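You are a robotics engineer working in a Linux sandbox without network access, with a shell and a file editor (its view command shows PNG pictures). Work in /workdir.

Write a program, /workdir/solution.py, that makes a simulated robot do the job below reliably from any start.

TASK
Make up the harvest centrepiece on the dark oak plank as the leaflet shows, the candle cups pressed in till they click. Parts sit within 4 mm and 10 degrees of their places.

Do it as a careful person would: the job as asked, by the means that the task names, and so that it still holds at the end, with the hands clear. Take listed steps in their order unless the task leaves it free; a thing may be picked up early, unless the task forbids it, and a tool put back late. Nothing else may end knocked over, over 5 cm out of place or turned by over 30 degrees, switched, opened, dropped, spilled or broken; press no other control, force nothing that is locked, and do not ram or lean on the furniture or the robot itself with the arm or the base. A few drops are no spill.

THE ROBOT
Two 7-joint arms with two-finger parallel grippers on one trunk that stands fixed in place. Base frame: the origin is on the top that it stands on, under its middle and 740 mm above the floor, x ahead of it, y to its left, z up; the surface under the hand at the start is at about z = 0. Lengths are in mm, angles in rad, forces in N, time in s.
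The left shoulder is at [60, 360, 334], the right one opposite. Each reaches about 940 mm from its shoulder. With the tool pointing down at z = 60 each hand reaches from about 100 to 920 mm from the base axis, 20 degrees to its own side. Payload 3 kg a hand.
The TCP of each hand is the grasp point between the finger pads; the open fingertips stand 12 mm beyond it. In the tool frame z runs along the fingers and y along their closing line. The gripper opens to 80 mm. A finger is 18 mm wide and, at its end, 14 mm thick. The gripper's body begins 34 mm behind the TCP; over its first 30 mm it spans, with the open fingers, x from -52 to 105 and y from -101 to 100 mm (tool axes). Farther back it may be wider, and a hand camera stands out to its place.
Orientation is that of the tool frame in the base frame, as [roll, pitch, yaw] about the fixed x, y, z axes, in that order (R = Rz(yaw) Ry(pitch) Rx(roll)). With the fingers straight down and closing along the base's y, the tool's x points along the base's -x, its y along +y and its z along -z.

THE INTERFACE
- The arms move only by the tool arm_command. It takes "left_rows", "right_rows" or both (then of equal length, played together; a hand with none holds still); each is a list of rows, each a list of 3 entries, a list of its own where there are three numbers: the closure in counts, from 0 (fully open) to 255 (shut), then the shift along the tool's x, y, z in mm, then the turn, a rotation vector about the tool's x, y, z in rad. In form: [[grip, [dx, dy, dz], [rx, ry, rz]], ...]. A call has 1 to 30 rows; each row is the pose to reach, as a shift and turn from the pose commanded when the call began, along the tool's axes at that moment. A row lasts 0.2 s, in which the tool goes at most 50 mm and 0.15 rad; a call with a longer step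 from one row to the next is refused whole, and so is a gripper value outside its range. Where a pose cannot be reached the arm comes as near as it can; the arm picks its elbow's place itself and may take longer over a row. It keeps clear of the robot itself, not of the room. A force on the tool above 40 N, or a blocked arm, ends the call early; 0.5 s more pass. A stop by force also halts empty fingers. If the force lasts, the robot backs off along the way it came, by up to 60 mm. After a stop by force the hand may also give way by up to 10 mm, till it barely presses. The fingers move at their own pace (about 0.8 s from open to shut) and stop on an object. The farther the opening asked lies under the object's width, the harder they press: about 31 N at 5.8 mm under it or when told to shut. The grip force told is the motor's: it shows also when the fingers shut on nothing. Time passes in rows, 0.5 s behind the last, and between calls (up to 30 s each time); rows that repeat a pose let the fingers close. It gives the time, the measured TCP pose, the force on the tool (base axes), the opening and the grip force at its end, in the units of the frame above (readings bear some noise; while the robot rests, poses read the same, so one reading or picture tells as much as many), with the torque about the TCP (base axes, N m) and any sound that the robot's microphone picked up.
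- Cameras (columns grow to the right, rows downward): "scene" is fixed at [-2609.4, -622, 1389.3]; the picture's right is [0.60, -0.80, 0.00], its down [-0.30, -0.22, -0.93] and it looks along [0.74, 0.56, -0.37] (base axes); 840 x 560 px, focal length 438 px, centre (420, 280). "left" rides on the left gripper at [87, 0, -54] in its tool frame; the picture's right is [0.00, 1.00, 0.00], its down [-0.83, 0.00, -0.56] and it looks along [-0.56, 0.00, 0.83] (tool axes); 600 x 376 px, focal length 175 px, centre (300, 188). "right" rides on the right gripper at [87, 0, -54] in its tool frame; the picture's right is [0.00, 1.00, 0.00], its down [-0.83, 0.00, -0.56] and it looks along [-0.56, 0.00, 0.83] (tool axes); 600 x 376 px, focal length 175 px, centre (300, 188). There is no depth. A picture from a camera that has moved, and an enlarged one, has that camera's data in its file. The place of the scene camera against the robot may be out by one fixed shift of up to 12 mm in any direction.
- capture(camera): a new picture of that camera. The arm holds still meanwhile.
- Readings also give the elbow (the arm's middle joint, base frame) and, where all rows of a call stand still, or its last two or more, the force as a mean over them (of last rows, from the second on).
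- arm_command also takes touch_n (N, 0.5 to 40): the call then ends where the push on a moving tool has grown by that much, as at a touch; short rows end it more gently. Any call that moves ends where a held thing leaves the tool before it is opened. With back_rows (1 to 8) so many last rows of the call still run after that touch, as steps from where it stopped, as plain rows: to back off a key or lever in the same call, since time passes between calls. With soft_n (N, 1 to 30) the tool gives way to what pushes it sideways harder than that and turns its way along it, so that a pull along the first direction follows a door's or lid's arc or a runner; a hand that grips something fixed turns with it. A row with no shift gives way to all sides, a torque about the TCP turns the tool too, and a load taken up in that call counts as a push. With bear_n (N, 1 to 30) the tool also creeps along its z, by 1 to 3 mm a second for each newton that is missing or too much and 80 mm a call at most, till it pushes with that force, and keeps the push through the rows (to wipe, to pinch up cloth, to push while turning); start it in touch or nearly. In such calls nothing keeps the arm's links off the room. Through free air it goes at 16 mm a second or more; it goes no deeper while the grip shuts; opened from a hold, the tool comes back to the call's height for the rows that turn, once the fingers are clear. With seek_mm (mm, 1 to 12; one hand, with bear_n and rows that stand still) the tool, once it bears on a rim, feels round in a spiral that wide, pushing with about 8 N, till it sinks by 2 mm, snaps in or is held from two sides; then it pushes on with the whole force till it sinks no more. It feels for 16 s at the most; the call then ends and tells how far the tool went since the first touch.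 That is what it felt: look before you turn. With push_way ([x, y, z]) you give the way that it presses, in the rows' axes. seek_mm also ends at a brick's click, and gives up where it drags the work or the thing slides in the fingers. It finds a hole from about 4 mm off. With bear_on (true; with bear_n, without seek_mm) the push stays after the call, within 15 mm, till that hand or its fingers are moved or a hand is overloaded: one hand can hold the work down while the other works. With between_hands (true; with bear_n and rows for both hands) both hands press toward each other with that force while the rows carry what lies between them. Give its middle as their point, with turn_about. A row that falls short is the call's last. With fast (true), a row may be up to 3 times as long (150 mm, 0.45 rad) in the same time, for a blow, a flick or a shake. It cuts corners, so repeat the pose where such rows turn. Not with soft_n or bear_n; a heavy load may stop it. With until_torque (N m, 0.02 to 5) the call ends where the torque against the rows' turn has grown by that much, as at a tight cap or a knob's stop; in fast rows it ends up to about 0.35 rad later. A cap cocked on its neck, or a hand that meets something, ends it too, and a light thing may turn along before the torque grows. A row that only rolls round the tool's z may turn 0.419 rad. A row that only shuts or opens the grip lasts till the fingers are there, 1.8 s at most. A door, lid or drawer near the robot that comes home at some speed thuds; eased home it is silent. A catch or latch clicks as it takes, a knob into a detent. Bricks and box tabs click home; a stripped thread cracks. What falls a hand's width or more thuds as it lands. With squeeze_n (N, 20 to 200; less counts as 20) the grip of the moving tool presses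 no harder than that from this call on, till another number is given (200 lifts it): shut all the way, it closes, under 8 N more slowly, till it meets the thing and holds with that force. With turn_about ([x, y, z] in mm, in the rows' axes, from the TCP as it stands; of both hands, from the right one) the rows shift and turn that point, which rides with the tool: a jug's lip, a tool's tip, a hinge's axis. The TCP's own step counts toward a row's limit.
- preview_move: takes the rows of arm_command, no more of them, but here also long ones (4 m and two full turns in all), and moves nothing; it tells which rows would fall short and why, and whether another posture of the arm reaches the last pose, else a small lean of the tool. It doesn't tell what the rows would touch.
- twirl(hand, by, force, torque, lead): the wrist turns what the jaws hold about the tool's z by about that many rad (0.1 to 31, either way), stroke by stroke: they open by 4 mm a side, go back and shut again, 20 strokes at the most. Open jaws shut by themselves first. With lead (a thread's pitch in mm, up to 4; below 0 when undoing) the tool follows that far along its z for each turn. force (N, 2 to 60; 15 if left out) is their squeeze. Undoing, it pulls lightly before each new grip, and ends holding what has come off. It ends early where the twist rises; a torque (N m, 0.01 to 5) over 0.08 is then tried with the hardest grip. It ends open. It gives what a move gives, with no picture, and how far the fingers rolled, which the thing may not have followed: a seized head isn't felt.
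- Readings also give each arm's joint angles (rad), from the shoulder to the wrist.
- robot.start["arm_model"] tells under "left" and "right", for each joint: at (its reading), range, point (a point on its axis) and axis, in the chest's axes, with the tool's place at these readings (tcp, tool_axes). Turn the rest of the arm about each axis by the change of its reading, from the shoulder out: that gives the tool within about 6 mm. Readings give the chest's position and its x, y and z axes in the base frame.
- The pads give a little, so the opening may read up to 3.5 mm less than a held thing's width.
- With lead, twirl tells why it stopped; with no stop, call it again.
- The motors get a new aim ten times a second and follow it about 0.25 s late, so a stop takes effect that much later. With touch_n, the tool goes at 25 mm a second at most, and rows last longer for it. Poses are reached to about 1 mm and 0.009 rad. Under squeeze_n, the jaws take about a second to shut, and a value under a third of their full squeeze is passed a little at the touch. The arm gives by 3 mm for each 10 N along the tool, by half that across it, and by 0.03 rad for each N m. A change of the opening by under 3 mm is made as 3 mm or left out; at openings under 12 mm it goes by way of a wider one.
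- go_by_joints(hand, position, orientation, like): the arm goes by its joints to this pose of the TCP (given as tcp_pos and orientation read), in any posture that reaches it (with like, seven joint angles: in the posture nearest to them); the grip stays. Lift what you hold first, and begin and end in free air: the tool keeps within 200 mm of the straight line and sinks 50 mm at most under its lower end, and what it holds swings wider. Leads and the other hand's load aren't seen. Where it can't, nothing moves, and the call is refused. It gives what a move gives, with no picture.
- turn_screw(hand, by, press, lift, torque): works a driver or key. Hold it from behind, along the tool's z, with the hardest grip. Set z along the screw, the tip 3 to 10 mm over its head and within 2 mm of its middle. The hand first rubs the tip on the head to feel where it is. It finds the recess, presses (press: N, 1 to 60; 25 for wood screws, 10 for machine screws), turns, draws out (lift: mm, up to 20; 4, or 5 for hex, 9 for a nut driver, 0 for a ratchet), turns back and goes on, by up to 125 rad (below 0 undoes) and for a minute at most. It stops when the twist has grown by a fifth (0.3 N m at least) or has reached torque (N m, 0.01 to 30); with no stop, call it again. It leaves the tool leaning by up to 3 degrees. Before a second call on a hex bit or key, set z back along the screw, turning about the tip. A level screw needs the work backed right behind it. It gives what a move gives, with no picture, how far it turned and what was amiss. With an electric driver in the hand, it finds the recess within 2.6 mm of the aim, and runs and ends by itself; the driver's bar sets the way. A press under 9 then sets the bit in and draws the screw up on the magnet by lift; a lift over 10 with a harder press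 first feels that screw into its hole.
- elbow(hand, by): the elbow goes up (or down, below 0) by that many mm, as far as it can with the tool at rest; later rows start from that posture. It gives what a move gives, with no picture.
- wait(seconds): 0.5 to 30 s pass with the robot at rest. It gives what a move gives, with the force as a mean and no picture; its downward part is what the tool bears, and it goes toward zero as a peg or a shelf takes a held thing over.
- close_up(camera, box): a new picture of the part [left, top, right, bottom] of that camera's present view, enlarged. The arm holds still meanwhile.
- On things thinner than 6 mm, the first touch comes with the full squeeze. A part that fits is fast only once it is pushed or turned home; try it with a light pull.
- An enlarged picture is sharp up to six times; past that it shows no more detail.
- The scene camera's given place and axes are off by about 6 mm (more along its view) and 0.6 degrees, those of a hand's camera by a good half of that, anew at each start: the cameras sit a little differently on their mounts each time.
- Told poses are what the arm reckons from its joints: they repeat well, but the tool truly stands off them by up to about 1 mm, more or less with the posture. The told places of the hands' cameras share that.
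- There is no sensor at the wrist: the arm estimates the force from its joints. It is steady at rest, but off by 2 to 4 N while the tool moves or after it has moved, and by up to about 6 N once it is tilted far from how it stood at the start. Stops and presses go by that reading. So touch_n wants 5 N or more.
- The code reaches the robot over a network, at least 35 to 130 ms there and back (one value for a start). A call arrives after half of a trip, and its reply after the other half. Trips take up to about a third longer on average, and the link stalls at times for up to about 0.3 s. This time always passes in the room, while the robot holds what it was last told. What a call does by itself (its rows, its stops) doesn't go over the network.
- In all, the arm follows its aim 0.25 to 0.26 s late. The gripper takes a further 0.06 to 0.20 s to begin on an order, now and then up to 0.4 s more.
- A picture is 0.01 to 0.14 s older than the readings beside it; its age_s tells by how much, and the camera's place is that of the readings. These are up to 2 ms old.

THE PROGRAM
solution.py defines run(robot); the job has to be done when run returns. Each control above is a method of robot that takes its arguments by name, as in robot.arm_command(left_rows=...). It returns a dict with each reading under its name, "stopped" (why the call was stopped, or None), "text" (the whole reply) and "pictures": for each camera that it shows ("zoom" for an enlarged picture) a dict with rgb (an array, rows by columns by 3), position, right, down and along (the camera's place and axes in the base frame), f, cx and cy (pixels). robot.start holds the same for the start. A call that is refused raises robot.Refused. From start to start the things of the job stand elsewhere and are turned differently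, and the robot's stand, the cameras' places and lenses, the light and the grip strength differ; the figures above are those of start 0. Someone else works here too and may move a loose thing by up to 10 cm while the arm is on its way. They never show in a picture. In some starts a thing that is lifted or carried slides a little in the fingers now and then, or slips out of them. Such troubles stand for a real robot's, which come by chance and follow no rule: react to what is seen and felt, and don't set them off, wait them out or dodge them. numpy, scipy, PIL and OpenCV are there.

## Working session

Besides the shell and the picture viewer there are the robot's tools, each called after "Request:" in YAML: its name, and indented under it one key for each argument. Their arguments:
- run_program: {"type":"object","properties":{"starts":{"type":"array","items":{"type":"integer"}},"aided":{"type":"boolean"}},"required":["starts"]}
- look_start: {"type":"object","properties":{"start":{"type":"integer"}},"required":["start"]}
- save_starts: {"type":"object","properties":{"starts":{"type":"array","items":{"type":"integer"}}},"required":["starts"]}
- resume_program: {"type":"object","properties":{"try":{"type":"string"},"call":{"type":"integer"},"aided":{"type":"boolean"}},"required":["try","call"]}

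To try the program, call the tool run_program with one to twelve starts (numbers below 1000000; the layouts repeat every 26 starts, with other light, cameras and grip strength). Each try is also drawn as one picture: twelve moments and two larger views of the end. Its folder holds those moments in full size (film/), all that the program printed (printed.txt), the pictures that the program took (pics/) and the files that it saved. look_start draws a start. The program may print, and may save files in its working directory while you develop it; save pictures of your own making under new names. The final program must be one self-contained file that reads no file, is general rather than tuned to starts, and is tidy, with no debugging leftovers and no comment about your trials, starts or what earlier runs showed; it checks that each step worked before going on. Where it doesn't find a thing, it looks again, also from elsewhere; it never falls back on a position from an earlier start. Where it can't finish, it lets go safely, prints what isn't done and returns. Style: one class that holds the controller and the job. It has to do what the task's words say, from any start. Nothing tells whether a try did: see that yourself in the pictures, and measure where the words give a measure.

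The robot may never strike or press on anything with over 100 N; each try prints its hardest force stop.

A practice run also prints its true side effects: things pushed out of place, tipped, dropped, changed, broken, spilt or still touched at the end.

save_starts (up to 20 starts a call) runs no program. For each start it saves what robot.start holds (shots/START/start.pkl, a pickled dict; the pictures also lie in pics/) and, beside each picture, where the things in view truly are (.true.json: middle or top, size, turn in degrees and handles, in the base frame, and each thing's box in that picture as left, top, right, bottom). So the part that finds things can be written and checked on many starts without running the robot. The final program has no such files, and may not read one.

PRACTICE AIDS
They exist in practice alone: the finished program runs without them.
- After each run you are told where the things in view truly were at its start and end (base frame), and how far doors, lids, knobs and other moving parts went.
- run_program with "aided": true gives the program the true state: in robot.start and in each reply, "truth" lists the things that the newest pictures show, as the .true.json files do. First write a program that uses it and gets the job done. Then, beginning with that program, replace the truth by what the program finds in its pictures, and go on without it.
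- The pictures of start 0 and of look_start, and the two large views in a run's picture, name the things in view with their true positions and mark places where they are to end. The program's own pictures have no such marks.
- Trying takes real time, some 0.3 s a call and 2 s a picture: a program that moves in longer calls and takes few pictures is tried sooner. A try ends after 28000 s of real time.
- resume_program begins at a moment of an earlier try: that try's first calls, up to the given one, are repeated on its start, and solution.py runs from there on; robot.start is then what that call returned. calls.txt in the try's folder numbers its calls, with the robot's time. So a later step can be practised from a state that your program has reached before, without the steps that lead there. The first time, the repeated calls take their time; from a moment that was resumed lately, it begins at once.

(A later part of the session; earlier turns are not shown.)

```bash
cd /workdir && cat src/10_geometry.py; cd dev; cat t_ref.py; python3 t_ref.py 019
```

```text
import itertools
from collections import Counter
from types import SimpleNamespace

import cv2
import numpy as np
from scipy.optimize import least_squares, minimize
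from scipy.spatial.transform import Rotation

# ---------------------------------------------------------------- geometry (mm, rad)

X, Y, Z = np.eye(3)
DOWN = np.diag([-1.0, 1.0, -1.0])
norm = np.linalg.norm


def unit(v):
    return v / norm(v, axis=-1, keepdims=True)


def rot(axis, angle):
    """Rotation matrices about the x, y or z axis (0, 1, 2)."""
    angle = np.asarray(angle, float)
    i, j = (axis + 1) % 3, (axis + 2) % 3
    R = np.zeros(angle.shape + (3, 3))
    R[..., axis, axis] = 1
    R[..., i, i] = R[..., j, j] = np.cos(angle)
    R[..., j, i] = np.sin(angle)
    R[..., i, j] = -np.sin(angle)
    return R


def turn(vector):
    return Rotation.from_rotvec(vector).as_matrix()


def frame_along(axis):
    """Some right-handed frame whose z is the given axis."""
    side = unit(np.cross(X if abs(axis[2]) > 0.95 else Z, axis))
    return np.column_stack([np.cross(side, axis), side, axis])


def degrees_between(a, b):
    return np.degrees(np.arccos(np.clip(np.sum(unit(a) * unit(b), axis=-1), -1, 1)))


def roll_pitch_yaw(R):
    yaw = np.arctan2(R[1, 0], R[0, 0])
    rest = rot(2, -yaw) @ R
    return np.array([np.arctan2(-rest[1, 2], rest[1, 1]), np.arctan2(-rest[2, 0], rest[0, 0]), yaw]).tolist()


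def tool_axes(yaw, pitch=0.0):
    """The tool pointing down, then leant away from its camera and yawed (degrees)."""
    return rot(2, np.radians(yaw)) @ rot(1, -np.radians(pitch)) @ DOWN


def solid(centre, half, axes=np.eye(3), rounding=0.0):
    """A box (three half sizes) or a cylinder (radius, half height) with rounded edges."""
    return SimpleNamespace(centre=np.asarray(centre, float), axes=axes, rounding=rounding,
                           half=np.asarray(half, float) - rounding)


def distance_to(body, points):
    local = np.abs((points - body.centre) @ body.axes)
    if len(body.half) == 2:
        local = np.stack([np.hypot(local[..., 0], local[..., 1]), local[..., 2]], -1)
    over = np.moveaxis(local - body.half, -1, 0).copy()
    outside = np.sqrt((np.maximum(over, 0) ** 2).sum(0))
    return outside + np.minimum(over.max(0), 0) - body.rounding


def clearance(balls, solids, enough=60.0):
    """The least gap between each set of balls (..., n, xyzr) and the solids, up to what is enough."""
    sets = balls.reshape(-1, *balls.shape[-2:])
    gap = np.full(len(sets), float(enough))
    middles = sets[:, :, :3].mean(1)
    reach = (norm(sets[:, :, :3] - middles[:, None], axis=2) + sets[:, :, 3]).max(1)
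    for body in solids:
        near = distance_to(body, middles) - reach < gap
        if near.any():
            close = sets[near]
            gap[near] = np.minimum(gap[near], (distance_to(body, close[..., :3]) - close[..., 3]).min(1))
    return gap.reshape(balls.shape[:-2])


def gap_between(a, b):
    """The least gap between two sets of balls."""
    pa, pb = a[..., :3], np.swapaxes(b[..., :3], -1, -2)
    square = (pa ** 2).sum(-1, keepdims=True) + (pb ** 2).sum(-2, keepdims=True) - 2 * pa @ pb
    return (np.sqrt(np.abs(square)) - a[..., 3:] - b[..., None, :, 3]).min((-1, -2))


def carried(balls, p, R):
    """Balls given in a frame (or in many), in the base frame."""
    centres = balls[:, :3] @ np.swapaxes(R, -1, -2) + np.asarray(p)[..., None, :]
    return np.concatenate([centres, np.broadcast_to(balls[:, 3:], centres.shape[:-1] + (1,))], -1)


# ---------------------------------------------------------------- the robot's build

HANDS = ("left", "right")
OTHER = {"left": "right", "right": "left"}
SIDE = {"left": 1, "right": -1}
LIMITS = np.array([[-2.862, 2.862], [-1.727, 1.727], [-2.862, 2.862], [0.105, 3.036],
                   [-2.862, 2.862], [-0.575, 3.124], [-3.647, 2.076]])
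UPPER_ARM = np.array([82.5, 0, 316])
FOREARM = np.array([-82.5, 0, 384])
WRIST = np.array([-88.0, 0, 207])
REST = np.array([-0.8, -0.6, 0.0, 2.2, 0.0, 1.55, -0.8])

# Balls that cover the links of the right arm, each in its joint's frame; the left is its mirror image.
LINK_BALLS = [np.array(balls, float) for balls in (
    [(0, 0, -290, 68), (0, 0, -220, 60), (0, 0, -150, 62), (0, -35, -75, 64), (0, -60, 0, 68), (0, 60, 0, 68)],
    [(0, 35, 75, 64), (0, 0, 140, 60), (0, 0, 195, 58)],
    [(0, 0, 245, 60), (45, 35, 285, 60), (82.5, 55, 316, 60)],
    [(0, -55, 0, 60), (-45, -35, 35, 60), (-82.5, 0, 85, 60)],
    [(0, 0, -255, 58), (0, 15, -205, 60), (0, 65, -150, 44), (0, 80, -100, 42), (0, 80, -50, 46), (0, 72, 0, 58)],
    [(0, -10, 0, 54), (-45, 0, 0, 52), (-88, 0, -42, 50), (-88, 0, 0, 50), (-88, 0, 40, 48)])]
BENCH = solid((0, 0, -500), (3000, 3000, 500))
BENCH_DEPTH = 720
WALL = solid((1280, 0, 0), (500, 3000, 3000))
MAST = [solid((30, 0, 30), (52, 32)), solid((0, 0, 85), (85, 28, 18)),
        solid((-50, 0, 500), (35, 20, 450), rot(1, -0.14))]
PLINTHS = [body for y in (-360, 360) for body in (solid((60, y, 30), (72, 30)), solid((60, y, 120), (60, 120)),
                                                  solid((-15, y, 10), (85, 98, 10)), solid((0, y, 50), (70, 76, 50)))]


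def shoulder(hand):
    return np.array([60.0, 360.0 * SIDE[hand], 334.0])


def mirror(hand):
    return np.array([-SIDE[hand], 1] * 3 + [-SIDE[hand]])


def joint_frames(hand, q):
    """Origin and axes of the frame behind each joint; the last one is the tool's."""
    q = np.asarray(q) * mirror(hand)
    p, R, frames = shoulder(hand), np.eye(3), []
    for i in range(7):
        p = p + R @ {3: UPPER_ARM, 4: FOREARM, 6: WRIST}.get(i, np.zeros(3))
        R = R @ rot(1 if i % 2 else 2, q[..., i])
        frames.append((p, R))
    return frames


def solutions(hand, p, R, count):
    """Joint angles (..., n, 7) for tool poses, over a range of angles of the last joint; nan where there are none."""
    q7 = np.linspace(LIMITS[6, 0] + 0.1, LIMITS[6, 1] - 0.1, count) * mirror(hand)[6]
    R6 = R[..., None, :, :] @ rot(2, -q7)
    reach = p[..., None, :] - R6 @ WRIST - shoulder(hand)
    a, b = norm(UPPER_ARM), norm(FOREARM)
    found = []
    with np.errstate(invalid="ignore", divide="ignore"):
        q4 = (np.radians(degrees_between(UPPER_ARM, FOREARM))
              + np.arccos(((reach ** 2).sum(-1) - a * a - b * b) / (2 * a * b)))
        v = rot(1, -q4) @ UPPER_ARM + FOREARM
        w = np.einsum("...ji,...j->...i", R6, reach)
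        twist = np.arcsin(-w[..., 1] / v[..., 0])
        for q5 in (twist, np.pi - twist):
            q6 = np.arctan2(np.cos(q5) * v[..., 0], v[..., 2]) - np.arctan2(w[..., 0], w[..., 2])
            S = R6 @ rot(1, -q6) @ rot(2, -q5) @ rot(1, -q4)
            for k in (1, -1):
                q1, q3 = np.arctan2(k * S[..., 1, 2], k * S[..., 0, 2]), np.arctan2(k * S[..., 2, 1], -k * S[..., 2, 0])
                found.append(np.stack([q1, k * np.arccos(S[..., 2, 2]), q3, q4, q5, q6, q7 + 0 * q6], -1))
        middle = LIMITS.mean(1)
        q = (np.concatenate(found, -2) * mirror(hand) - middle + np.pi) % (2 * np.pi) - np.pi + middle
        return np.where(joint_room(q).min(-1, keepdims=True) > 0.06, q, np.nan)


def postures(hand, p, R):
    q = solutions(hand, p, R, 90)
    return q[~np.isnan(q[:, 0])]


def joint_room(q):
    return np.minimum(q - LIMITS[:, 0], LIMITS[:, 1] - q)


def follow(hand, q, shift):
    """The postures into which a straight shift of the tool leads, and by how much each misses."""
    start, R = joint_frames(hand, q)[-1]
    steps = int(norm(shift) / 30) + 1
    for k in range(1, steps + 3):
        frames = joint_frames(hand, q)
        p, now = frames[-1]
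        axes = [F[..., 1 if i % 2 else 2] * mirror(hand)[i] for i, (_, F) in enumerate(frames)]
        J = np.stack([np.concatenate([np.cross(a, p - o) / 300, a], -1) for a, (o, _) in zip(axes, frames)], -1)
        miss = start + shift * min(1, k / steps) - p
        error = np.concatenate([miss / 300, np.cross(now, R, axis=-2).sum(-1) / 2], -1)
        Jt = np.swapaxes(J, -1, -2)
        q = q + (Jt @ np.linalg.solve(J @ Jt + 1e-3 * np.eye(6), error[..., None]))[..., 0]
    return q, norm(miss, axis=-1)


def strain(q):
    return 6 * (np.maximum(0.45 - joint_room(q), 0) ** 2).sum(-1)


def awkwardness(q):
    """Low for postures with the elbow high, the arm unwound and the joints far from their ends."""
    elbow = UPPER_ARM[2] * np.cos(q[..., 1]) - UPPER_ARM[0] * np.sin(q[..., 1]) * np.cos(q[..., 2])
    wound = np.abs(q[..., 0:6:2])
    return (strain(q) + (norm(UPPER_ARM) - elbow) / 250 + wound ** 2 @ (0.12, 0.24, 0.12)
            + 3 * (np.maximum(wound - (1.7, 1.2, 1.9), 0) ** 2).sum(-1)
            + 4 * np.maximum(1.0 - q[..., 3], 0) + 10 * np.maximum(-0.8 - q[..., 1], 0))


def least_awkwardness(hand, p, R):
    """For many tool poses, the awkwardness of the easiest posture; infinite where none is found."""
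    return np.nan_to_num(awkwardness(solutions(hand, p, R, 24)), nan=np.inf).min(-1)


def finger_balls(opening):
    balls = [(x, y, z, 3) for x in (-6, 0, 6) for y in (3, 11) for z in (9, 3, -3)]
    balls += [(x, y, z, 4) for x in (-6.5, 6.5) for z, outer in ((-10, 14), (-17, 18), (-24, 22), (-31, 22))
              for y in (6, outer)]
    one = np.array(balls, float) + (0, opening / 2, 0, 0)
    return np.vstack([one, one * (1, -1, 1, 1)])


def palm_balls():
    """The gripper's body, the box on its back, the camera on its stalk and the last link."""
    balls = [(x, y, -42, 8) for x in (-9, 9) for y in np.linspace(-93, 93, 17)]
    balls += [(0, y, z, r) for z, r in ((-62, 22), (-84, 25), (-106, 24)) for y in np.linspace(-82, 82, 9)]
    balls += [(-46, y, z, 6) for y in (-10, 0, 10) for z in (-50, -60, -70, -80)]
    balls += [(x, y, z, 6) for x, z in ((80, -62), (90, -55), (100, -72), (90, -79)) for y in (-10, 10)]
    balls += [(-32, 0, -58, 15), (90, 0, -67, 16), (70, 0, -78, 9), (55, 0, -84, 9), (40, 0, -90, 9),
              (0, 0, -95, 34), (0, 0, -135, 50), (0, 62, -132, 30), (0, -62, -132, 30)]
    return np.array(balls, float)


PALM = palm_balls()


def link_balls(hand, q):
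    frames = joint_frames(hand, q)
    return np.concatenate([carried(balls * (1, -SIDE[hand], 1, 1), p, R)
                           for balls, (p, R) in zip(LINK_BALLS, frames)], -2)


from t_plan import *
import re
c=mock()
for f in sorted(glob.glob('/workdir/runs/%s*/log.txt'%sys.argv[1])):
    seen=set()
    for l in open(f):
        if 'REFUSED' in l or ('SWING' in l and 'None None' in l):
            h=l.split(']')[1].split()[1]; a,b=[np.array(x.split(),float) for x in re.findall(r'\[([^\]]*)\]',l)[-2:]]
            if 'SWING' in l: a,b=a+b,a
            if tuple(b) in seen: continue
            seen.add(tuple(b)); o=[]
            for q in (a,b):
                A=np.vstack([link_balls(h,q),carried(c.tool_balls(h),*joint_frames(h,q)[-1])])
                D=(norm(A[15:,None,:3]-A[:9,:3],axis=2)-A[15:,3:]-A[:9,3]); i,j=np.unravel_index(D.argmin(),D.shape)
                o+=['self %.0f(%d,%d) mast %.0f'%(D.min(),i+15,j,clearance(A[6:],MAST,300))]
            print(f[14:25],l.split(']')[1].split()[0],h,*o,b)
019_start12 REFUSED right self 136(15,8) mast 26 self 131(15,8) mast 6 [ 1.16  0.08  0.39  2.37  0.92  0.51 -1.69]
019_start33 SWING right self 62(21,5) mast 80 self 64(21,5) mast 64 [-0.77 -0.63  1.35  2.92  1.07  1.04 -2.12]
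019_start33 SWING right self 175(15,8) mast 200 self 179(15,8) mast 208 [ 0.99 -0.92  0.85  1.52 -1.71 -0.18 -1.03]
019_start36 REFUSED right self 81(59,3) mast 236 self 90(15,8) mast 295 [-1.48  0.12 -1.16  2.79 -0.43  1.27 -0.26]
019_start36 SWING right self 171(15,8) mast 227 self 170(15,8) mast 231 [-0.18 -0.91 -1.07  1.77  0.04  1.13  0.32]
019_start36 SWING right self 170(15,8) mast 300 self 156(15,8) mast 300 [ 1.28 -0.66  1.79  0.3  -0.68  2.49  0.43]
019_start36 SWING left self 56(21,5) mast 237 self 59(21,5) mast 234 [-2.33 -0.63  1.56  2.93  0.98  1.41 -0.26]
019_start36 SWING right self 171(15,8) mast 300 self 171(15,8) mast 300 [ 1.56 -0.75  1.4   1.75 -0.44  1.06 -0.69]
019_start36 SWING right self 156(15,8) mast 106 self 157(15,8) mast 110 [-0.14  1.57  1.52  2.02 -0.57  1.73  1.42]
019_start36 SWING right self 179(15,8) mast 176 self 180(15,8) mast 172 [ 0.54 -0.9   0.5   0.86  0.04  1.75  1.34]
019_start36 REFUSED right self 180(15,8) mast 300 self 179(15,8) mast 300 [ 1.53 -0.71  1.19  1.5   0.17  0.96  0.65]
019_start36 REFUSED right self 180(15,8) mast 300 self 179(15,8) mast 300 [ 1.53 -0.72  1.2   1.5   0.17  0.96  0.65]
019_start36 REFUSED right self 180(15,8) mast 300 self 179(15,8) mast 300 [ 1.54 -0.71  1.19  1.5   0.16  0.96  0.65]
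019_start36 REFUSED right self 180(15,8) mast 300 self 179(15,8) mast 300 [ 1.53 -0.74  1.18  1.5   0.19  0.96  0.55]
019_start36 REFUSED right self 180(15,8) mast 300 self 179(15,8) mast 300 [ 1.54 -0.71  1.2   1.5   0.17  0.96  0.66]
019_start36 REFUSED right self 177(15,8) mast 300 self 176(15,8) mast 300 [ 1.53 -0.67  1.19  1.62  0.12  1.01  0.55]
019_start36 REFUSED right self 176(15,8) mast 300 self 175(15,8) mast 300 [ 1.53 -0.67  1.19  1.66  0.13  1.01  0.51]
019_start36 REFUSED right self 172(15,8) mast 300 self 171(15,8) mast 300 [ 1.53 -0.62  1.18  1.76  0.09  1.06  0.43]
019_start36 REFUSED right self 171(15,8) mast 300 self 171(15,8) mast 300 [ 1.54 -0.59  1.17  1.76  0.1   1.08  0.44]
019_start36 REFUSED right self 171(15,8) mast 300 self 170(15,8) mast 300 [ 1.54 -0.56  1.16  1.77  0.11  1.1   0.42]
019_start36 REFUSED right self 171(15,8) mast 300 self 169(15,8) mast 300 [ 1.53 -0.54  1.15  1.79  0.11  1.11  0.41]
019_start36 REFUSED right self 169(15,8) mast 300 self 168(15,8) mast 300 [ 1.53 -0.55  1.13  1.81  0.11  1.1   0.4 ]
019_start36 REFUSED right self 168(15,8) mast 300 self 166(15,8) mast 300 [ 1.54 -0.54  1.11  1.85  0.11  1.1   0.38]
019_start36 REFUSED right self 166(15,8) mast 300 self 165(15,8) mast 295 [ 1.54 -0.53  1.1   1.87  0.11  1.1   0.36]
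019_start36 REFUSED right self 166(15,8) mast 300 self 163(15,8) mast 300 [ 1.55 -0.55  1.12  1.91  0.13  1.11  0.31]
019_start36 SWING right self 183(15,8) mast 300 self 183(15,8) mast 300 [ 1.41 -0.86  0.77  1.24 -1.54  0.66 -0.73]
019_start36 REFUSED right self 180(15,8) mast 39 self 180(15,8) mast 23 [ 1.48 -0.45  0.7   1.49 -1.75  1.05 -0.75]
019_start46 REFUSED right self 137(15,8) mast 21 self 138(15,8) mast 13 [ 0.44  0.29  1.03  2.28 -0.96  0.48  1.17]
019_start48 SWING right self 171(15,8) mast 212 self 167(15,8) mast 300 [ 2.66 -0.87  0.93  1.84  0.11  0.63  1.1 ]
019_start48 REFUSED right self 175(15,8) mast 61 self 175(15,8) mast 34 [ 1.59 -0.28  0.57  1.64 -0.36  1.04  1.14]
019_start48 SWING left self 175(15,8) mast 280 self 177(15,8) mast 300 [ 0.98 -0.9   1.42  1.6  -1.8   1.58 -0.62]
019_start48 SWING right self 168(15,8) mast 300 self 156(15,8) mast 290 [ 1.16 -0.42  2.66  0.3  -2.25  2.21  0.15]
019_start48 SWING left self 161(15,8) mast 281 self 161(15,8) mast 297 [ 1.25 -0.98 -0.24  1.95  1.34  0.62 -0.39]
019_start48 SWING left self 181(15,8) mast 112 self 182(15,8) mast 113 [ 0.79 -0.88  0.45  1.39  0.25  2.51 -1.09]
019_start48 SWING left self 167(15,8) mast 218 self 166(15,8) mast 218 [ 1.13 -0.81  1.18  1.85 -0.27  1.18 -1.46]
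019_start49 SWING right self 174(15,8) mast 174 self 173(15,8) mast 163 [-1.62 -0.56  1.33  1.69 -0.73  1.92  1.62]
019_start49 SWING right self 63(21,5) mast 131 self 65(21,5) mast 118 [-1.49 -0.69  1.34  2.92  0.99  1.06 -2.24]
019_start49 SWING right self 76(15,8) mast 81 self 74(21,5) mast 72 [-1.2  -0.77  1.06  2.92  0.87  1.16 -2.14]
```

```bash
cd /workdir && sh dev/lg.sh 019_36 | awk '/===== white gourd/{f=1} f' | cut -c1-150 | head -90
```

```text
1061 ===== white gourd 5 t 1158.9 cpu 129.3
examine white gourd [285.25 -628.32 19.93] [-0.48 -1.2 0.82] tilt 135.58 fit 0.83 25
direct 0 NONE
stopover 0 R13/l41,34/a-96/s0/h0.1/o18/w46
check 88 0.53 0.88
shut 41.8 16.4 [-0.01 -0.18 -0.61] [-1.81 -0.12 1.67]
laid [605.2 -350.42 6.38] 61.91 [-1.5 1.3 6.]
1116 ===== white gourd 5 t 1216.5 cpu 135.66
examine white gourd [589.64 -329.22 21.52] [6.73 -1.1 -1.69] tilt 56.38 fit 0.73 26
direct 0 NONE
stopover 0 R12/l0,6/a-56/s0/h0.0/o18/w46
check 92 0.79 0.65
shut 41.1 17.5 [0.46 0.02 -0.12] [-0.38 -0.74 2.47]
laid [606.04 -350.99 5.04] 61.5 [0. 0.4 2.9]
1165 ===== white gourd 5 t 1276.7 cpu 142.31
examine white gourd [586.63 -329.82 21.64] [2.63 -1.22 -0.46] tilt 55.61 fit 0.73 27
direct 0 NONE
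stopover 0 R12/l0,6/a-56/s0/h0.0/o18/w46
check 96 0.7 -1.0
1193 SETBACK the white gourd is not where it was
1193 ===== white gourd 5 t 1304.6 cpu 149.34
1213 stock 28
examine white gourd [539.44 -385.74 21.36] [0.75 -0.68 -0.49] tilt 56.79 fit 0.77 29
direct 0 NONE
stopover 0 R12/l7,2/a64/s0/h0.0/o18/w46
check 108 0.45 0.85
shut 42.2 16.3 [-0.14 0.34 0.44] [-0.21 -2.65 0.68]
laid [605.1 -350.77 5.39] 61.59 [-1.3 1.1 2.7]
1283 ===== white gourd 5 t 1403.9 cpu 167.4
examine white gourd [584.18 -329.88 21.47] [1.28 -1.38 -0.93] tilt 57.53 fit 0.71 30
direct 0 NONE
stopover 0 R12/l2,10/a56/s0/h0.0/o18/w46
check 112 0.7 0.8
shut 42.2 17.6 [0.22 -0.02 0.23] [-1.03 0.68 2.16]
shift right [-0. -0. -10.] TOUCH None [-0.4 1.9 4.]
laid [614.56 -330.63 5.02] 61.64 [-0.4 1.9 4.]
1332 ===== white gourd 5 t 1462.0 cpu 174.35
examine white gourd [584.95 -327.91 21.1] [1.85 2.59 -0.9] tilt 57.29 fit 0.69 31
direct 0 NONE
stopover 0 R12/l8,6/a56/s0/h0.0/o18/w46
check 116 1.07 0.83
shut 41.4 17.4 [-0.35 0.41 -0.3] [0.41 0.52 3.87]
laid [605.5 -351.24 4.84] 61.5 [-1.4 1. 2.4]
1382 ===== white gourd 5 t 1520.8 cpu 180.74
examine white gourd [583.31 -333.24 20.96] [0.01 -4.24 -0.94] tilt 56.09 fit 0.66 32
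direct 0 NONE
stopover 0 R12/l0,6/a56/s0/h0.0/o18/w46
check 120 1.0 0.8
shut 41.8 17.5 [-0.11 0.04 0.14] [-1.62 -0.59 3.]
laid [604.89 -350.71 5.46] 61.9 [0. -0.4 1.3]
1432 ===== white gourd 5 t 1582.2 cpu 188.38
examine white gourd [584.77 -330.65 21.18] [2.27 -2.15 -1.12] tilt 55.71 fit 0.68 33
direct 0 NONE
stopover 0 R12/l0,6/a56/s0/h0.0/o18/w46
check 124 0.87 0.77
shut 41.8 17.1 [0.13 0.35 -0.18] [-0.82 0.19 2.01]
laid [605.84 -350.94 4.6] 61.62 [-0.1 -0.1 1.2]
1483 ===== white gourd 5 t 1646.0 cpu 195.82
examine white gourd [585.81 -330.59 21.58] [2.21 -1.89 -0.02] tilt 58.47 fit 0.68 34
direct 0 NONE
stopover 0 R12/l2,10/a56/s0/h0.0/o18/w46
check 128 1.33 0.74
shut 41.4 17.8 [-0.61 -0.31 0.42] [-0.46 0.42 1.03]
laid [614.53 -329.93 4.96] 61.54 [0.1 0.7 2.4]
1533 ===== white gourd 5 t 1711.1 cpu 203.15
examine white gourd [585.67 -336.6 20.96] [2.57 -6.7 -1.04] tilt 56.95 fit 0.61 35
direct 0 L8/l25,48/a-48/s0/h1.1/o6/w46
check 132 0.91 0.44
shut 40.7 16.2 [0.15 0.3 0.35] [-0.49 0.65 0.74]
over L5/l48/a-48/s0/h1.1/o12/w46 
SHORT left [0. 0. -41.17] [0.1 -0.1 32.07] own 419.3 other 18.97 38.65 plinth 20.58 mast 60.0 joint 0.74
SHORT left [-0.1 0.1 -32.07] [0.1 -0.1 32.07] own 419.44 other 18.94 38.65 plinth 20.55 mast 60.0 joint 0.74
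SWING right None None [0.54 -0.9 0.5 0.86 0.04 1.75 1.34] [0.44 0.3 0.49 -0.06 -0.8 0.14 0.27]
REFUSED right it found no way there; nothing moved [1.53 -0.75 1.2 1.46 0.18 0.94 0.67] [1.53 -0.71 1.19 1.5 0.17 0.96 0.65]
REFUSED right it found no way there; nothing moved [1.53 -0.75 1.2 1.46 0.18 0.94 0.67] [1.53 -0.71 1.19 1.5 0.17 0.96 0.65]
REFUSED right it found no way there; nothing moved [1.53 -0.75 1.2 1.46 0.18 0.94 0.67] [1.53 -0.71 1.19 1.5 0.17 0.96 0.65]
REFUSED right it found no way there; nothing moved [1.53 -0.75 1.2 1.46 0.18 0.94 0.67] [1.53 -0.72 1.2 1.5 0.17 0.96 0.65]
REFUSED right it found no way there; nothing moved [1.53 -0.75 1.2 1.46 0.18 0.94 0.67] [1.53 -0.72 1.2 1.5 0.17 0.96 0.65]
REFUSED right it found no way there; nothing moved [1.53 -0.75 1.2 1.46 0.18 0.94 0.67] [1.53 -0.72 1.2 1.5 0.17 0.96 0.65]
REFUSED right it found no way there; nothing moved [1.53 -0.75 1.2 1.46 0.18 0.94 0.67] [1.54 -0.71 1.19 1.5 0.16 0.96 0.65]
REFUSED right it found no way there; nothing moved [1.53 -0.75 1.2 1.46 0.18 0.94 0.67] [1.54 -0.71 1.19 1.5 0.16 0.96 0.65]
REFUSED right it found no way there; nothing moved [1.53 -0.75 1.2 1.46 0.18 0.94 0.67] [1.54 -0.71 1.19 1.5 0.16 0.96 0.65]
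REFUSED right it found no way there; nothing moved [1.53 -0.75 1.2 1.46 0.18 0.94 0.67] [1.53 -0.74 1.18 1.5 0.19 0.96 0.55]
REFUSED right it found no way there; nothing moved [1.53 -0.75 1.2 1.46 0.18 0.94 0.67] [1.53 -0.74 1.18 1.5 0.19 0.96 0.55]
REFUSED right it found no way there; nothing moved [1.53 -0.75 1.2 1.46 0.18 0.94 0.67] [1.53 -0.74 1.18 1.5 0.19 0.96 0.55]
REFUSED right it found no way there; nothing moved [1.53 -0.75 1.2 1.46 0.18 0.94 0.67] [1.54 -0.71 1.2 1.5 0.17 0.96 0.66]
REFUSED right it found no way there; nothing moved [1.53 -0.75 1.2 1.46 0.18 0.94 0.67] [1.54 -0.71 1.2 1.5 0.17 0.96 0.66]
REFUSED right it found no way there; nothing moved [1.53 -0.75 1.2 1.46 0.18 0.94 0.67] [1.54 -0.71 1.2 1.5 0.17 0.96 0.66]
REFUSED right it found no way there; nothing moved [1.53 -0.7 1.19 1.59 0.16 0.98 0.57] [1.53 -0.67 1.19 1.62 0.12 1.01 0.55]
REFUSED right it found no way there; nothing moved [1.53 -0.69 1.19 1.62 0.15 1. 0.54] [1.53 -0.67 1.19 1.66 0.13 1.01 0.51]
```

```bash
cd /workdir && sh dev/lg.sh 019_36 | awk '/===== white gourd/{f=1} f' | grep -v REFUSED | cut -c1-150 | tail -n +72 | head -40; grep -A40 "start 36\|Start 36" runs/019_start36/printed.txt | head -5; cat dev/truths.txt | sed -n 11p | cut -c1-900
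```

```text
SHORT left [-0.1 0.1 -32.07] [0.1 -0.1 32.07] own 419.44 other 18.94 38.65 plinth 20.55 mast 60.0 joint 0.74
SWING right None None [0.54 -0.9 0.5 0.86 0.04 1.75 1.34] [0.44 0.3 0.49 -0.06 -0.8 0.14 0.27]
measured white gourd [-2.39 -2.68 3.44] 5.65 fit 0.21 open 40.3 sep 119 36
SHORT left [1.53 -0.32 -52.51] [-0.63 0.32 29.11] own 421.5 other 20.13 87.49 plinth 21.67 mast 60.0 joint 0.75
SHORT left [0.63 -0.32 -29.11] [-0.53 0.22 29.31] own 421.53 other 20.1 87.48 plinth 21.66 mast 60.0 joint 0.75
SHORT left [0.53 -0.22 -29.31] [-0.53 0.22 29.31] own 421.59 other 20.12 87.48 plinth 21.67 mast 60.0 joint 0.75
SHORT left [0.53 -0.22 -29.31] [-0.53 0.22 29.31] own 421.48 other 20.15 87.48 plinth 21.72 mast 60.0 joint 0.75
SHORT left [0.53 -0.22 -29.31] [-0.53 0.22 29.31] own 421.59 other 20.12 87.48 plinth 21.67 mast 60.0 joint 0.75
SHORT left [0.53 -0.22 -29.31] [-0.53 0.22 29.31] own 421.53 other 20.1 87.48 plinth 21.66 mast 60.0 joint 0.75
SWING right None None [1.41 -0.86 0.77 1.24 -1.54 0.66 -0.73] [0.59 0.41 0.18 0.04 -0.64 0.43 -0.13]
measured white gourd [-47.08 6.63 -10.32] 46.7 fit 0.56 open 40.3 sep 128 37
1666 ===== white gourd 5 t 1844.5 cpu 219.6
shift left [0. 0. -75.45] TOUCH None [-2.6 1.8 1.9]
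shift left [0.4 -0.1 -16.85] TOUCH None [-0.8 0.9 -0.1]
laid [359.86 119.26 31.38] 61.66 [-0.8 0.9 -0.1]
examine white gourd [350.95 137.19 19.64] [-8.9 49.39 -28.71] tilt 56.36 fit 0.78 38
1692 SETBACK the white gourd is not where it was
END 1881.0 cpu 222.77 [248.23 -129.31 0.34]cat: dev/truths.txt: No such file or directory
```

```bash
cd /workdir && sh dev/lg.sh 019_39 | awk '/===== green gourd/{f=1} f' | cut -c1-150 | head -90; sh dev/lg.sh 019_24 | awk '/===== green gourd/{f=1} /===== striped/{f=0} f' | cut -c1-170
```

```text
1211 ===== green gourd 7 t 1224.7 cpu 186.48
examine green gourd [472.53 5.8 23.17] [0.5 -1.47 -0.34] tilt 145.51 fit 0.77 29
direct 0 NONE
stopover 0 NONE
direct 1 NONE
stopover 1 R13/l45,40/a-104/s-20/h2.0/o6/w44
check 97 1.12 0.8
shift right [18.56 13.56 -49.73] TOUCH None [0.9 0.6 2.8]
shift right [0.76 1.76 -1.43] TOUCH None [1.1 0.8 2.9]
shut 43.0 17.1 [-0.46 -0.46 -0.17] [-1.35 -4.25 14.37]
SHORT right [0. 0. 30.] [-1.6 1.5 -3.6] own 349.33 other 401.93 416.68 plinth 60.0 mast 60.0 joint 0.82
laid [548.96 -239.07 6.03] 64.57 [-2.2 1.6 3.8]
1281 ===== green gourd 7 t 1303.9 cpu 194.74
examine green gourd [523.26 -212.91 23.35] [1.19 -0.6 -0.72] tilt 64.35 fit 0.73 30
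direct 0 L3/l24,40/a40/s0/h0.1/o18/w44
check 101 1.1 0.79
shut 42.0 17.0 [0.01 -0.26 0.22] [-1.23 -0.14 1.25]
over L2/l40/a40/s0/h0.1/o12/w44 
measured green gourd [1.17 -1.6 0.01] 19.47 fit -0.24 open 42.0 sep 53 31
1341 ===== green gourd 7 t 1371.0 cpu 200.17
shift left [0. 0. -109.55] TOUCH None [-0.4 0.7 -0.1]
shift left [-0.8 0.7 -12.05] TOUCH None [-0.3 0.8 0.9]
laid [277.43 57.22 22.45] 19.56 [-0.3 0.8 0.9]
examine green gourd [277.25 55.39 63.72] [9.74 8.15 1.69] tilt 1.14 fit 0.6 32
direct 0 R4/l15,16/a-16/s0/h0.1/o18/w44
check 107 0.8 0.71
shut 42.7 16.6 [-0.2 -0.05 -0.02] [0.81 -0.05 0.21]
over R1/l16/a-16/s0/h0.1/o12/w44 
measured green gourd [15.57 3.39 -24.4] 48.67 fit -0.25 open 42.7 sep 54 33
1425 ===== green gourd 7 t 1451.4 cpu 210.11
shift right [0. 0. -75.35] TOUCH None [-0.2 0.1 1.1]
shift right [-0.2 -0.2 -8.25] TOUCH None [-0.3 0.5 1.5]
laid [525.09 -180.43 22.57] 64.69 [-0.3 0.5 1.5]
examine green gourd [390.19 -110.73 53.03] [-134.84 107.66 12.5] tilt 65.27 fit 0.68 34
1455 SETBACK the green gourd is not where it was
1455 ===== green gourd 7 t 1485.4 cpu 213.54
1472 stock 35
examine green gourd [575.49 -267.27 22.64] [-3.61 -1.04 0.08] tilt 140.29 fit 0.72 36
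direct 0 NONE
stopover 0 R9/l37,40/a104/s0/h0.0/o18/w44
check 124 0.95 0.58
shut 41.6 18.4 [-0.39 -0.43 0.36] [1.28 1.58 1.16]
shift right [-0. -0. -10.] TOUCH None [0.7 -1.3 1.4]
laid [490.98 -205.43 7.56] 64.86 [0.7 -1.3 1.4]
1532 ===== green gourd 7 t 1579.1 cpu 225.93
examine green gourd [524.31 -211.53 23.81] [-4.69 -6.13 -1.59] tilt 56.99 fit 0.72 37
direct 0 R2/l26,32/a32/s0/h0.1/o18/w44
check 128 1.68 0.24
shut 42.0 17.0 [0.16 -0.02 -0.21] [-0.58 0.84 -0.3]
over R2/l32/a32/s0/h0.1/o12/w44 
measured green gourd [-10.23 3.37 -41.53] 69.41 fit -0.21 open 41.6 sep 54 38
1590 ===== green gourd 7 t 1642.1 cpu 231.62
shift right [0. 0. -76.1] TOUCH None [1.7 -1.5 2.4]
shift right [-0.7 -0.1 -12.7] TOUCH None [1.6 -2.1 2.7]
laid [490.72 -205.43 27.23] 64.89 [1.6 -2.1 2.7]
examine green gourd [561.79 -354.27 54.5] [33.04 -148.93 9.45] tilt 129.77 fit 0.0 39
1615 SETBACK the green gourd is not where it was
1615 ===== green gourd 7 t 1670.5 cpu 234.57
1634 stock 40
examine green gourd [446.33 -178.49 22.51] [-0.54 -0.61 0.31] tilt 143.55 fit 0.78 41
direct 0 NONE
stopover 0 R15/l24,55/a120/s0/h1.1/o18/w44
check 145 0.84 0.6
shut 42.0 18.4 [0.55 0.06 0.3] [0.25 0.46 0.98]
laid [550.17 -228.92 5.79] 64.65 [0.3 0.1 2.8]
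1688 ===== green gourd 7 t 1766.1 cpu 247.22
examine green gourd [512.76 -192.46 23.43] [-10.71 9.48 -0.34] tilt 98.77 fit 0.74 42
direct 0 L7/l36,64/a64/s0/h0.6/o18/w44
check 149 1.06 0.74
shut 41.6 18.4 [-0.35 0.11 0.02] [0.1 0.73 1.64]
over L4/l64/a64/s0/h0.6/o12/w44 
measured green gourd [45.98 1.32 -78.34] 26.89 fit 0.0 open 42.0 sep 53 43
1747 ===== green gourd 7 t 1846.7 cpu 253.51
shift left [0. 0. -177.1] TOUCH None [0. 0.7 -1.4]
shift left [-0.4 -0.4 -88.4] TOUCH None [0.4 0.4 0.1]
laid [239.17 22.79 98.45] 26.78 [0.4 0.4 0.1]
examine green gourd [277.1 57.72 63.77] [24.47 21.63 -72.17] tilt 1.84 fit 0.78 44
1773 SETBACK the green gourd is not where it was
1773 ===== green gourd 7 t 1876.0 cpu 258.83
1786 stock 45
examine green gourd [276.59 56.84 63.98] [1.38 -1.93 2.29] tilt 1.24 fit 0.57 46
direct 0 R3/l15,16/a-16/s0/h0.1/o18/w44
check 166 0.33 0.72
shut 42.7 16.8 [-0.7 -0.06 0.33] [0.27 -0.01 1.29]
over R1/l16/a-16/s0/h0.1/o12/w44 
measured green gourd [17.5 2.12 -22.32] 47.99 fit -0.28 open 42.3 sep 54 47
shift right [0. 0. -75.71] TOUCH None [0. 0. 0.3]
shift right [0.1 -0.2 -7.81] TOUCH None [-0.3 0. 0.8]
laid [525.78 -185.53 22.08] 64.75 [-0.3 0. 0.8]
END 1997.7 cpu 272.87 [307.49 97.23 4.7]
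1111 ===== green gourd 7 t 1251.0 cpu 123.82
examine green gourd [459.51 -246.84 22.49] [-0.71 -1.24 -0.22] tilt 142.0 fit 0.72 30
direct 0 NONE
stopover 0 R12/l39,40/a104/s0/h0.1/o18/w44
check 101 0.68 0.42
shut 42.0 16.3 [0.28 -0.09 0.27] [0.43 -1.68 -0.73]
shift right [-0. -0. -10.] TOUCH None [0.5 1.1 2.6]
laid [188.98 99.3 6.23] 64.79 [0.5 1.1 2.6]
1169 ===== green gourd 7 t 1323.6 cpu 130.08
examine green gourd [151.93 71.9 22.5] [-10.1 -0.61 -1.61] tilt 83.47 fit 0.73 31
direct 0 NONE
stopover 0 R11/l15,7/a-72/s0/h0.0/o18/w44
check 105 0.58 0.72
shut 42.6 15.7 [-0.33 0.5 -0.] [-0.67 1.9 -0.35]
shift right [-0. -0. -10.] TOUCH None [-1.3 0.2 2.3]
laid [165.14 40.52 5.47] 64.72 [-1.3 0.2 2.3]
1255 ===== green gourd 7 t 1423.1 cpu 142.49
examine green gourd [162.35 74.28 23.03] [-2.85 -4.22 -0.37] tilt 58.17 fit 0.76 32
direct 0 R4/l20,40/a40/s0/h0.0/o18/w44
check 109 0.49 0.81
shut 42.6 16.2 [0.35 0.42 0.07] [-0.68 1. 1.8]
over R3/l40/a40/s0/h0.0/o12/w44 
measured green gourd [0.68 -0.74 -0.97] 7.76 fit -0.02 open 42.4 sep 55 33
shift right [-0. -0. -24.] TOUCH None [-1.6 1. 0.9]
 push 6.3/-0 6.1/3 5.8/5 5.2/8 4.4/9 4.1/12 2.7/12
verify green gourd [-0.92 -0.1 -1.57] 1.61 fit 0.4 34
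```

```bash
cd /workdir && grep -n "crack\|thud\|snap" runs/019_start24/log.txt | cut -c1-200; ls runs/019_start24 | grep -v pkl; tail -5 runs/019_start24/printed.txt; head -3 runs/019_start24/calls.txt; cat src/25_camera.py
```

```text
36:[ 219]   shift left [ 0.02  0.04 -1.6 ] stopped in row 4 (left hand): the force on the tool passed its limit at 45 N (the readings are from after the stop); the commanded pose is now the measured o
59:[ 307]   shift right [-0.03 -0.17 -1.6 ] None snap [-0.61 -0.8  16.97]
82:[ 460]   shift left [-0.14  0.04 -1.6 ] None snap [-0.07  1.65 11.7 ]
calls.txt
film
film.png
log.txt
pics
printed.txt
solution.py
1 1.2 s arm_command
2 2.7 s arm_command
3 5.2 s go_by_joints
# ---------------------------------------------------------------- pictures and colours

CAMERA_AT = np.array([87.0, 0, -54])
CAMERA_AXES = rot(1, -0.598) @ rot(2, np.pi / 2)
PICTURE = np.array([600.0, 376.0])
CLEAR_VIEW = (108, 0, 492, 240)

# Each colour as margins that must all be positive, in the logs of red/green (a), green/blue (b)
# and green (v), all taken against those of the bench top.
COLOURS = {
    "bench": lambda a, b, v: (0.05 - abs(a), 0.055 - abs(b - 0.01)),
    "wood": lambda a, b, v: (a - 0.06, 0.3 - a, 0.32 - b, b + 0.1, a - b + 0.07),
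    "oak": lambda a, b, v: (a - 0.06, 0.22 - a, b + 0.1, a - b - 0.075),
    "paper": lambda a, b, v: (-0.05 - b, b + 0.25, 0.02 - a, a + 0.15),
    "pick": lambda a, b, v: (a - 0.04, 0.22 - a, b - 0.06, 0.3 - b, b - a + 0.015, 1.5 * a - b + 0.05, (v + 1) / 20),
    "stalk": lambda a, b, v: (np.maximum(a + b - 0.2, (-1 - v) / 10), 0.5 - b, a + 0.08, (-0.3 - v) / 10),
    "brass": lambda a, b, v: ((b - 0.3) / 4,
                              np.maximum(np.minimum(a - 0.03 - 0.13 * b, 0.18 + 0.13 * b - 0.1 * v - a), 0.004)),
    "orange": lambda a, b, v: ((b - 0.33) / 4, a - 0.18, np.maximum(a - 0.25 - 0.08 * b, 0.004)),
    "striped": lambda a, b, v: (b - 0.07, b - a - 0.04, np.maximum(0.06 + 0.12 * b - a, -0.002), a + 0.08),
    "white": lambda a, b, v: (-0.035 - b, b + 0.22, 0.01 - a, a + 0.12, (v + 0.5) / 10),
    "green": lambda a, b, v: (-0.065 - a, a + 0.33, 0.15 - b, (-0.2 - v) / 10),
    "red": lambda a, b, v: ((a - 0.38) / 4, (0.25 - abs(b)) / 3),
    "cream": lambda a, b, v: (0.06 - abs(a - 0.005), 0.075 - abs(b)),
    "tube": lambda a, b, v: ((-0.22 - a) / 3, b + 0.03),
    "heather": lambda a, b, v: (np.maximum(np.minimum(a - 0.1, -0.15 - b), np.minimum(-0.07 - a, 0.012)) / 2,),
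}


def camera_on(p, R):
    return SimpleNamespace(p=p + R @ CAMERA_AT, R=R @ CAMERA_AXES, f=174.7, centre=PICTURE / 2)


def remount(view, error):
    """Correct a picture's told camera pose by the error of that camera's mount."""
    p, R = view.told
    view.p, view.R = p + R @ error[:3], R @ turn(error[3:])
    return view


def project(view, points):
    local = (points - view.p) @ view.R
    return view.centre + view.f * local[..., :2] / np.maximum(local[..., 2:], 1.0)


def pixel_size(view, points):
    return (points - view.p) @ view.R[:, 2] / view.f


def in_clear_view(camera, point, border=0):
    column, row = project(camera, point)
    return bool(CLEAR_VIEW[0] + border < column < CLEAR_VIEW[2] - border and border < row < CLEAR_VIEW[3] - border)


def sample(view, image, points):
    """What an image of this view shows at a grid of points, and where the view covers them."""
    pixels = project(view, points).astype(np.float32)
    seen = ((pixels >= 0) & (pixels <= np.array(image.shape[1::-1]) - 1)).all(-1)
    seen &= (points - view.p) @ view.R[:, 2] > 5
    return cv2.remap(image, pixels, None, cv2.INTER_LINEAR, borderMode=cv2.BORDER_REPLICATE), seen


def grid(xs, ys, z=0.0):
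    x, y = np.meshgrid(xs, ys, indexing="ij")
    return np.stack([x, y, np.full(x.shape, float(z))], -1)


def hues(rgb):
    red, green, blue = cv2.split(np.log(cv2.GaussianBlur(rgb.astype(np.float32), (0, 0), 1) + 6))
    return np.array([red - green, green - blue, green])


def smoothness(view):
    """Positive where the picture is plain in some direction, unlike the bench's grain."""
    down, across = np.gradient(cv2.GaussianBlur(view.hues[2], (0, 0), 0.7))
    rough = np.inf
    for angle in np.linspace(0, np.pi, 24, endpoint=False):
        c, s = float(np.cos(angle)), float(np.sin(angle))
        line = cv2.line(np.zeros((25, 25), np.float32), (round(12 - 12 * c), round(12 - 12 * s)),
                        (round(12 + 12 * c), round(12 + 12 * s)), 1)
        line /= line.sum()
        slope = c * across + s * down
        rough = np.minimum(rough, cv2.filter2D(np.abs(slope - cv2.filter2D(slope, -1, line)), -1, line))
    grain = np.median(rough[likeness(view, "bench") >= min(0, likeness(view, "bench").max())])
    return np.clip(5 * (0.75 - cv2.GaussianBlur(rough, (0, 0), 1.5) / grain), -1, 1)


def likeness(view, colour):
    """From -1 to 1, how much each pixel has that colour."""
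    if colour not in view.likeness:
        view.likeness[colour] = np.clip(np.minimum.reduce(COLOURS[colour](*view.hues)) / 0.015, -1, 1)
    return view.likeness[colour]


def fill(image, pixels, value=1):
    outline = cv2.convexHull(np.rint(np.clip(pixels, -4000, 4000) * 16).astype(np.int32))
    return cv2.fillConvexPoly(image, outline, value, cv2.LINE_8, 4)


def silhouette(view, hulls=(), balls=()):
    """The pixels covered by convex sets of points and by balls."""
    image = np.zeros(view.rgb.shape[:2], np.uint8)
    ring = rot(2, np.linspace(0, 2 * np.pi, 16, endpoint=False)) @ X
    discs = [ball[:3] + ball[3] * ring @ frame_along(unit(ball[:3] - view.p)).T for ball in balls]
    for points in [*hulls, *discs]:
        if (pixel_size(view, points) > 0).mean() > 0.6:
            fill(image, project(view, points))
    return image > 0


def over_bench(view):
    """The pixels that look down on the robot's own bench."""
    rows, columns = np.indices(view.rgb.shape[:2])
    rays = np.dstack([columns - view.centre[0], rows - view.centre[1], view.f + 0 * rows]) @ view.R.T
    x, y, _ = np.moveaxis(view.p + rays * view.p[2] / np.maximum(-rays[..., 2:], 1e-3), -1, 0)
    return (x < BENCH_DEPTH) & (view.span[0] + 10 < y) & (y < view.span[1] - 10)


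def evidence(view, colour, known=(), aloft=False):
    """What each pixel says for or against a thing of that colour, other than the known parts.

    What may hide the thing says little, as the boards may unless it is aloft. So do the leaflet, the robot
    and the room beyond the bench, which share some colours with the parts."""
    like = likeness(view, colour)
    if colour == "cream":
        view.plain = smoothness(view) if view.plain is None else view.plain
        like = np.where(silhouette(view, view.boards), like, np.minimum(like, 0.6 * view.plain))
    if colour in ("white", "green", "heather"):
        if view.foreign is None:
            view.foreign = silhouette(view, view.furniture, view.robot) | ~over_bench(view)
        like = np.where(view.foreign, np.minimum(like, 0.15 * (colour != "heather")), like)
    if known:
        taken = silhouette(view, [part_points(part.sort, part.tip, part.axis) for part in known])
        like = np.where(taken, np.minimum(like, 0.15), like)
    backdrop = likeness(view, "wood" if colour == "cream" else "bench") > 0
    if aloft:
        backdrop |= likeness(view, "wood") > 0
    return np.where((like < 0) & ~backdrop, 0.4 * like, like)
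```

```bash
cd /workdir/dev && cat see.py && python3 see.py .48 019_39:31 019_39:33 019_24:33
```

```text
from off import *
def rehydrate(vs):
    for v in vs: v.hues=hues(v.rgb)-v.tint; v.likeness={}; v.foreign=None; v.span=getattr(v,"span",(-740,740))
    return vs
def get(run,n):
    return pickle.load(open(glob.glob('/workdir/runs/%s/d%03d_*.pkl'%(run.replace('_','_start'),n))[0],'rb'))
if __name__=='__main__':
    L=[]
    for a in sys.argv[2:]:
        run,ns=a.split(':')
        for n in ns.split(','):
            if n[0]=='p':
                f=sorted(glob.glob('/workdir/runs/%s/pics/*zoom.png'%run.replace('_','_start')),key=lambda f:int(f.split('/')[-1].split('_')[0]))[int(n[1:])-1]; L.append(label(cv2.imread(f)[::-1,::-1,::-1].copy(),run+n))
            else:
                o=get(run,int(n))
                if isinstance(o,list): L+=[v.rgb[::-1,::-1] for v in o]
                else: L+=[label(draw(v,o[1],False)[::-1,::-1].copy(),'%s d%s'%(run,n)) for v in o[0]]
    s=float(sys.argv[1]); save(tile(L,int(2.9/s),s))
```

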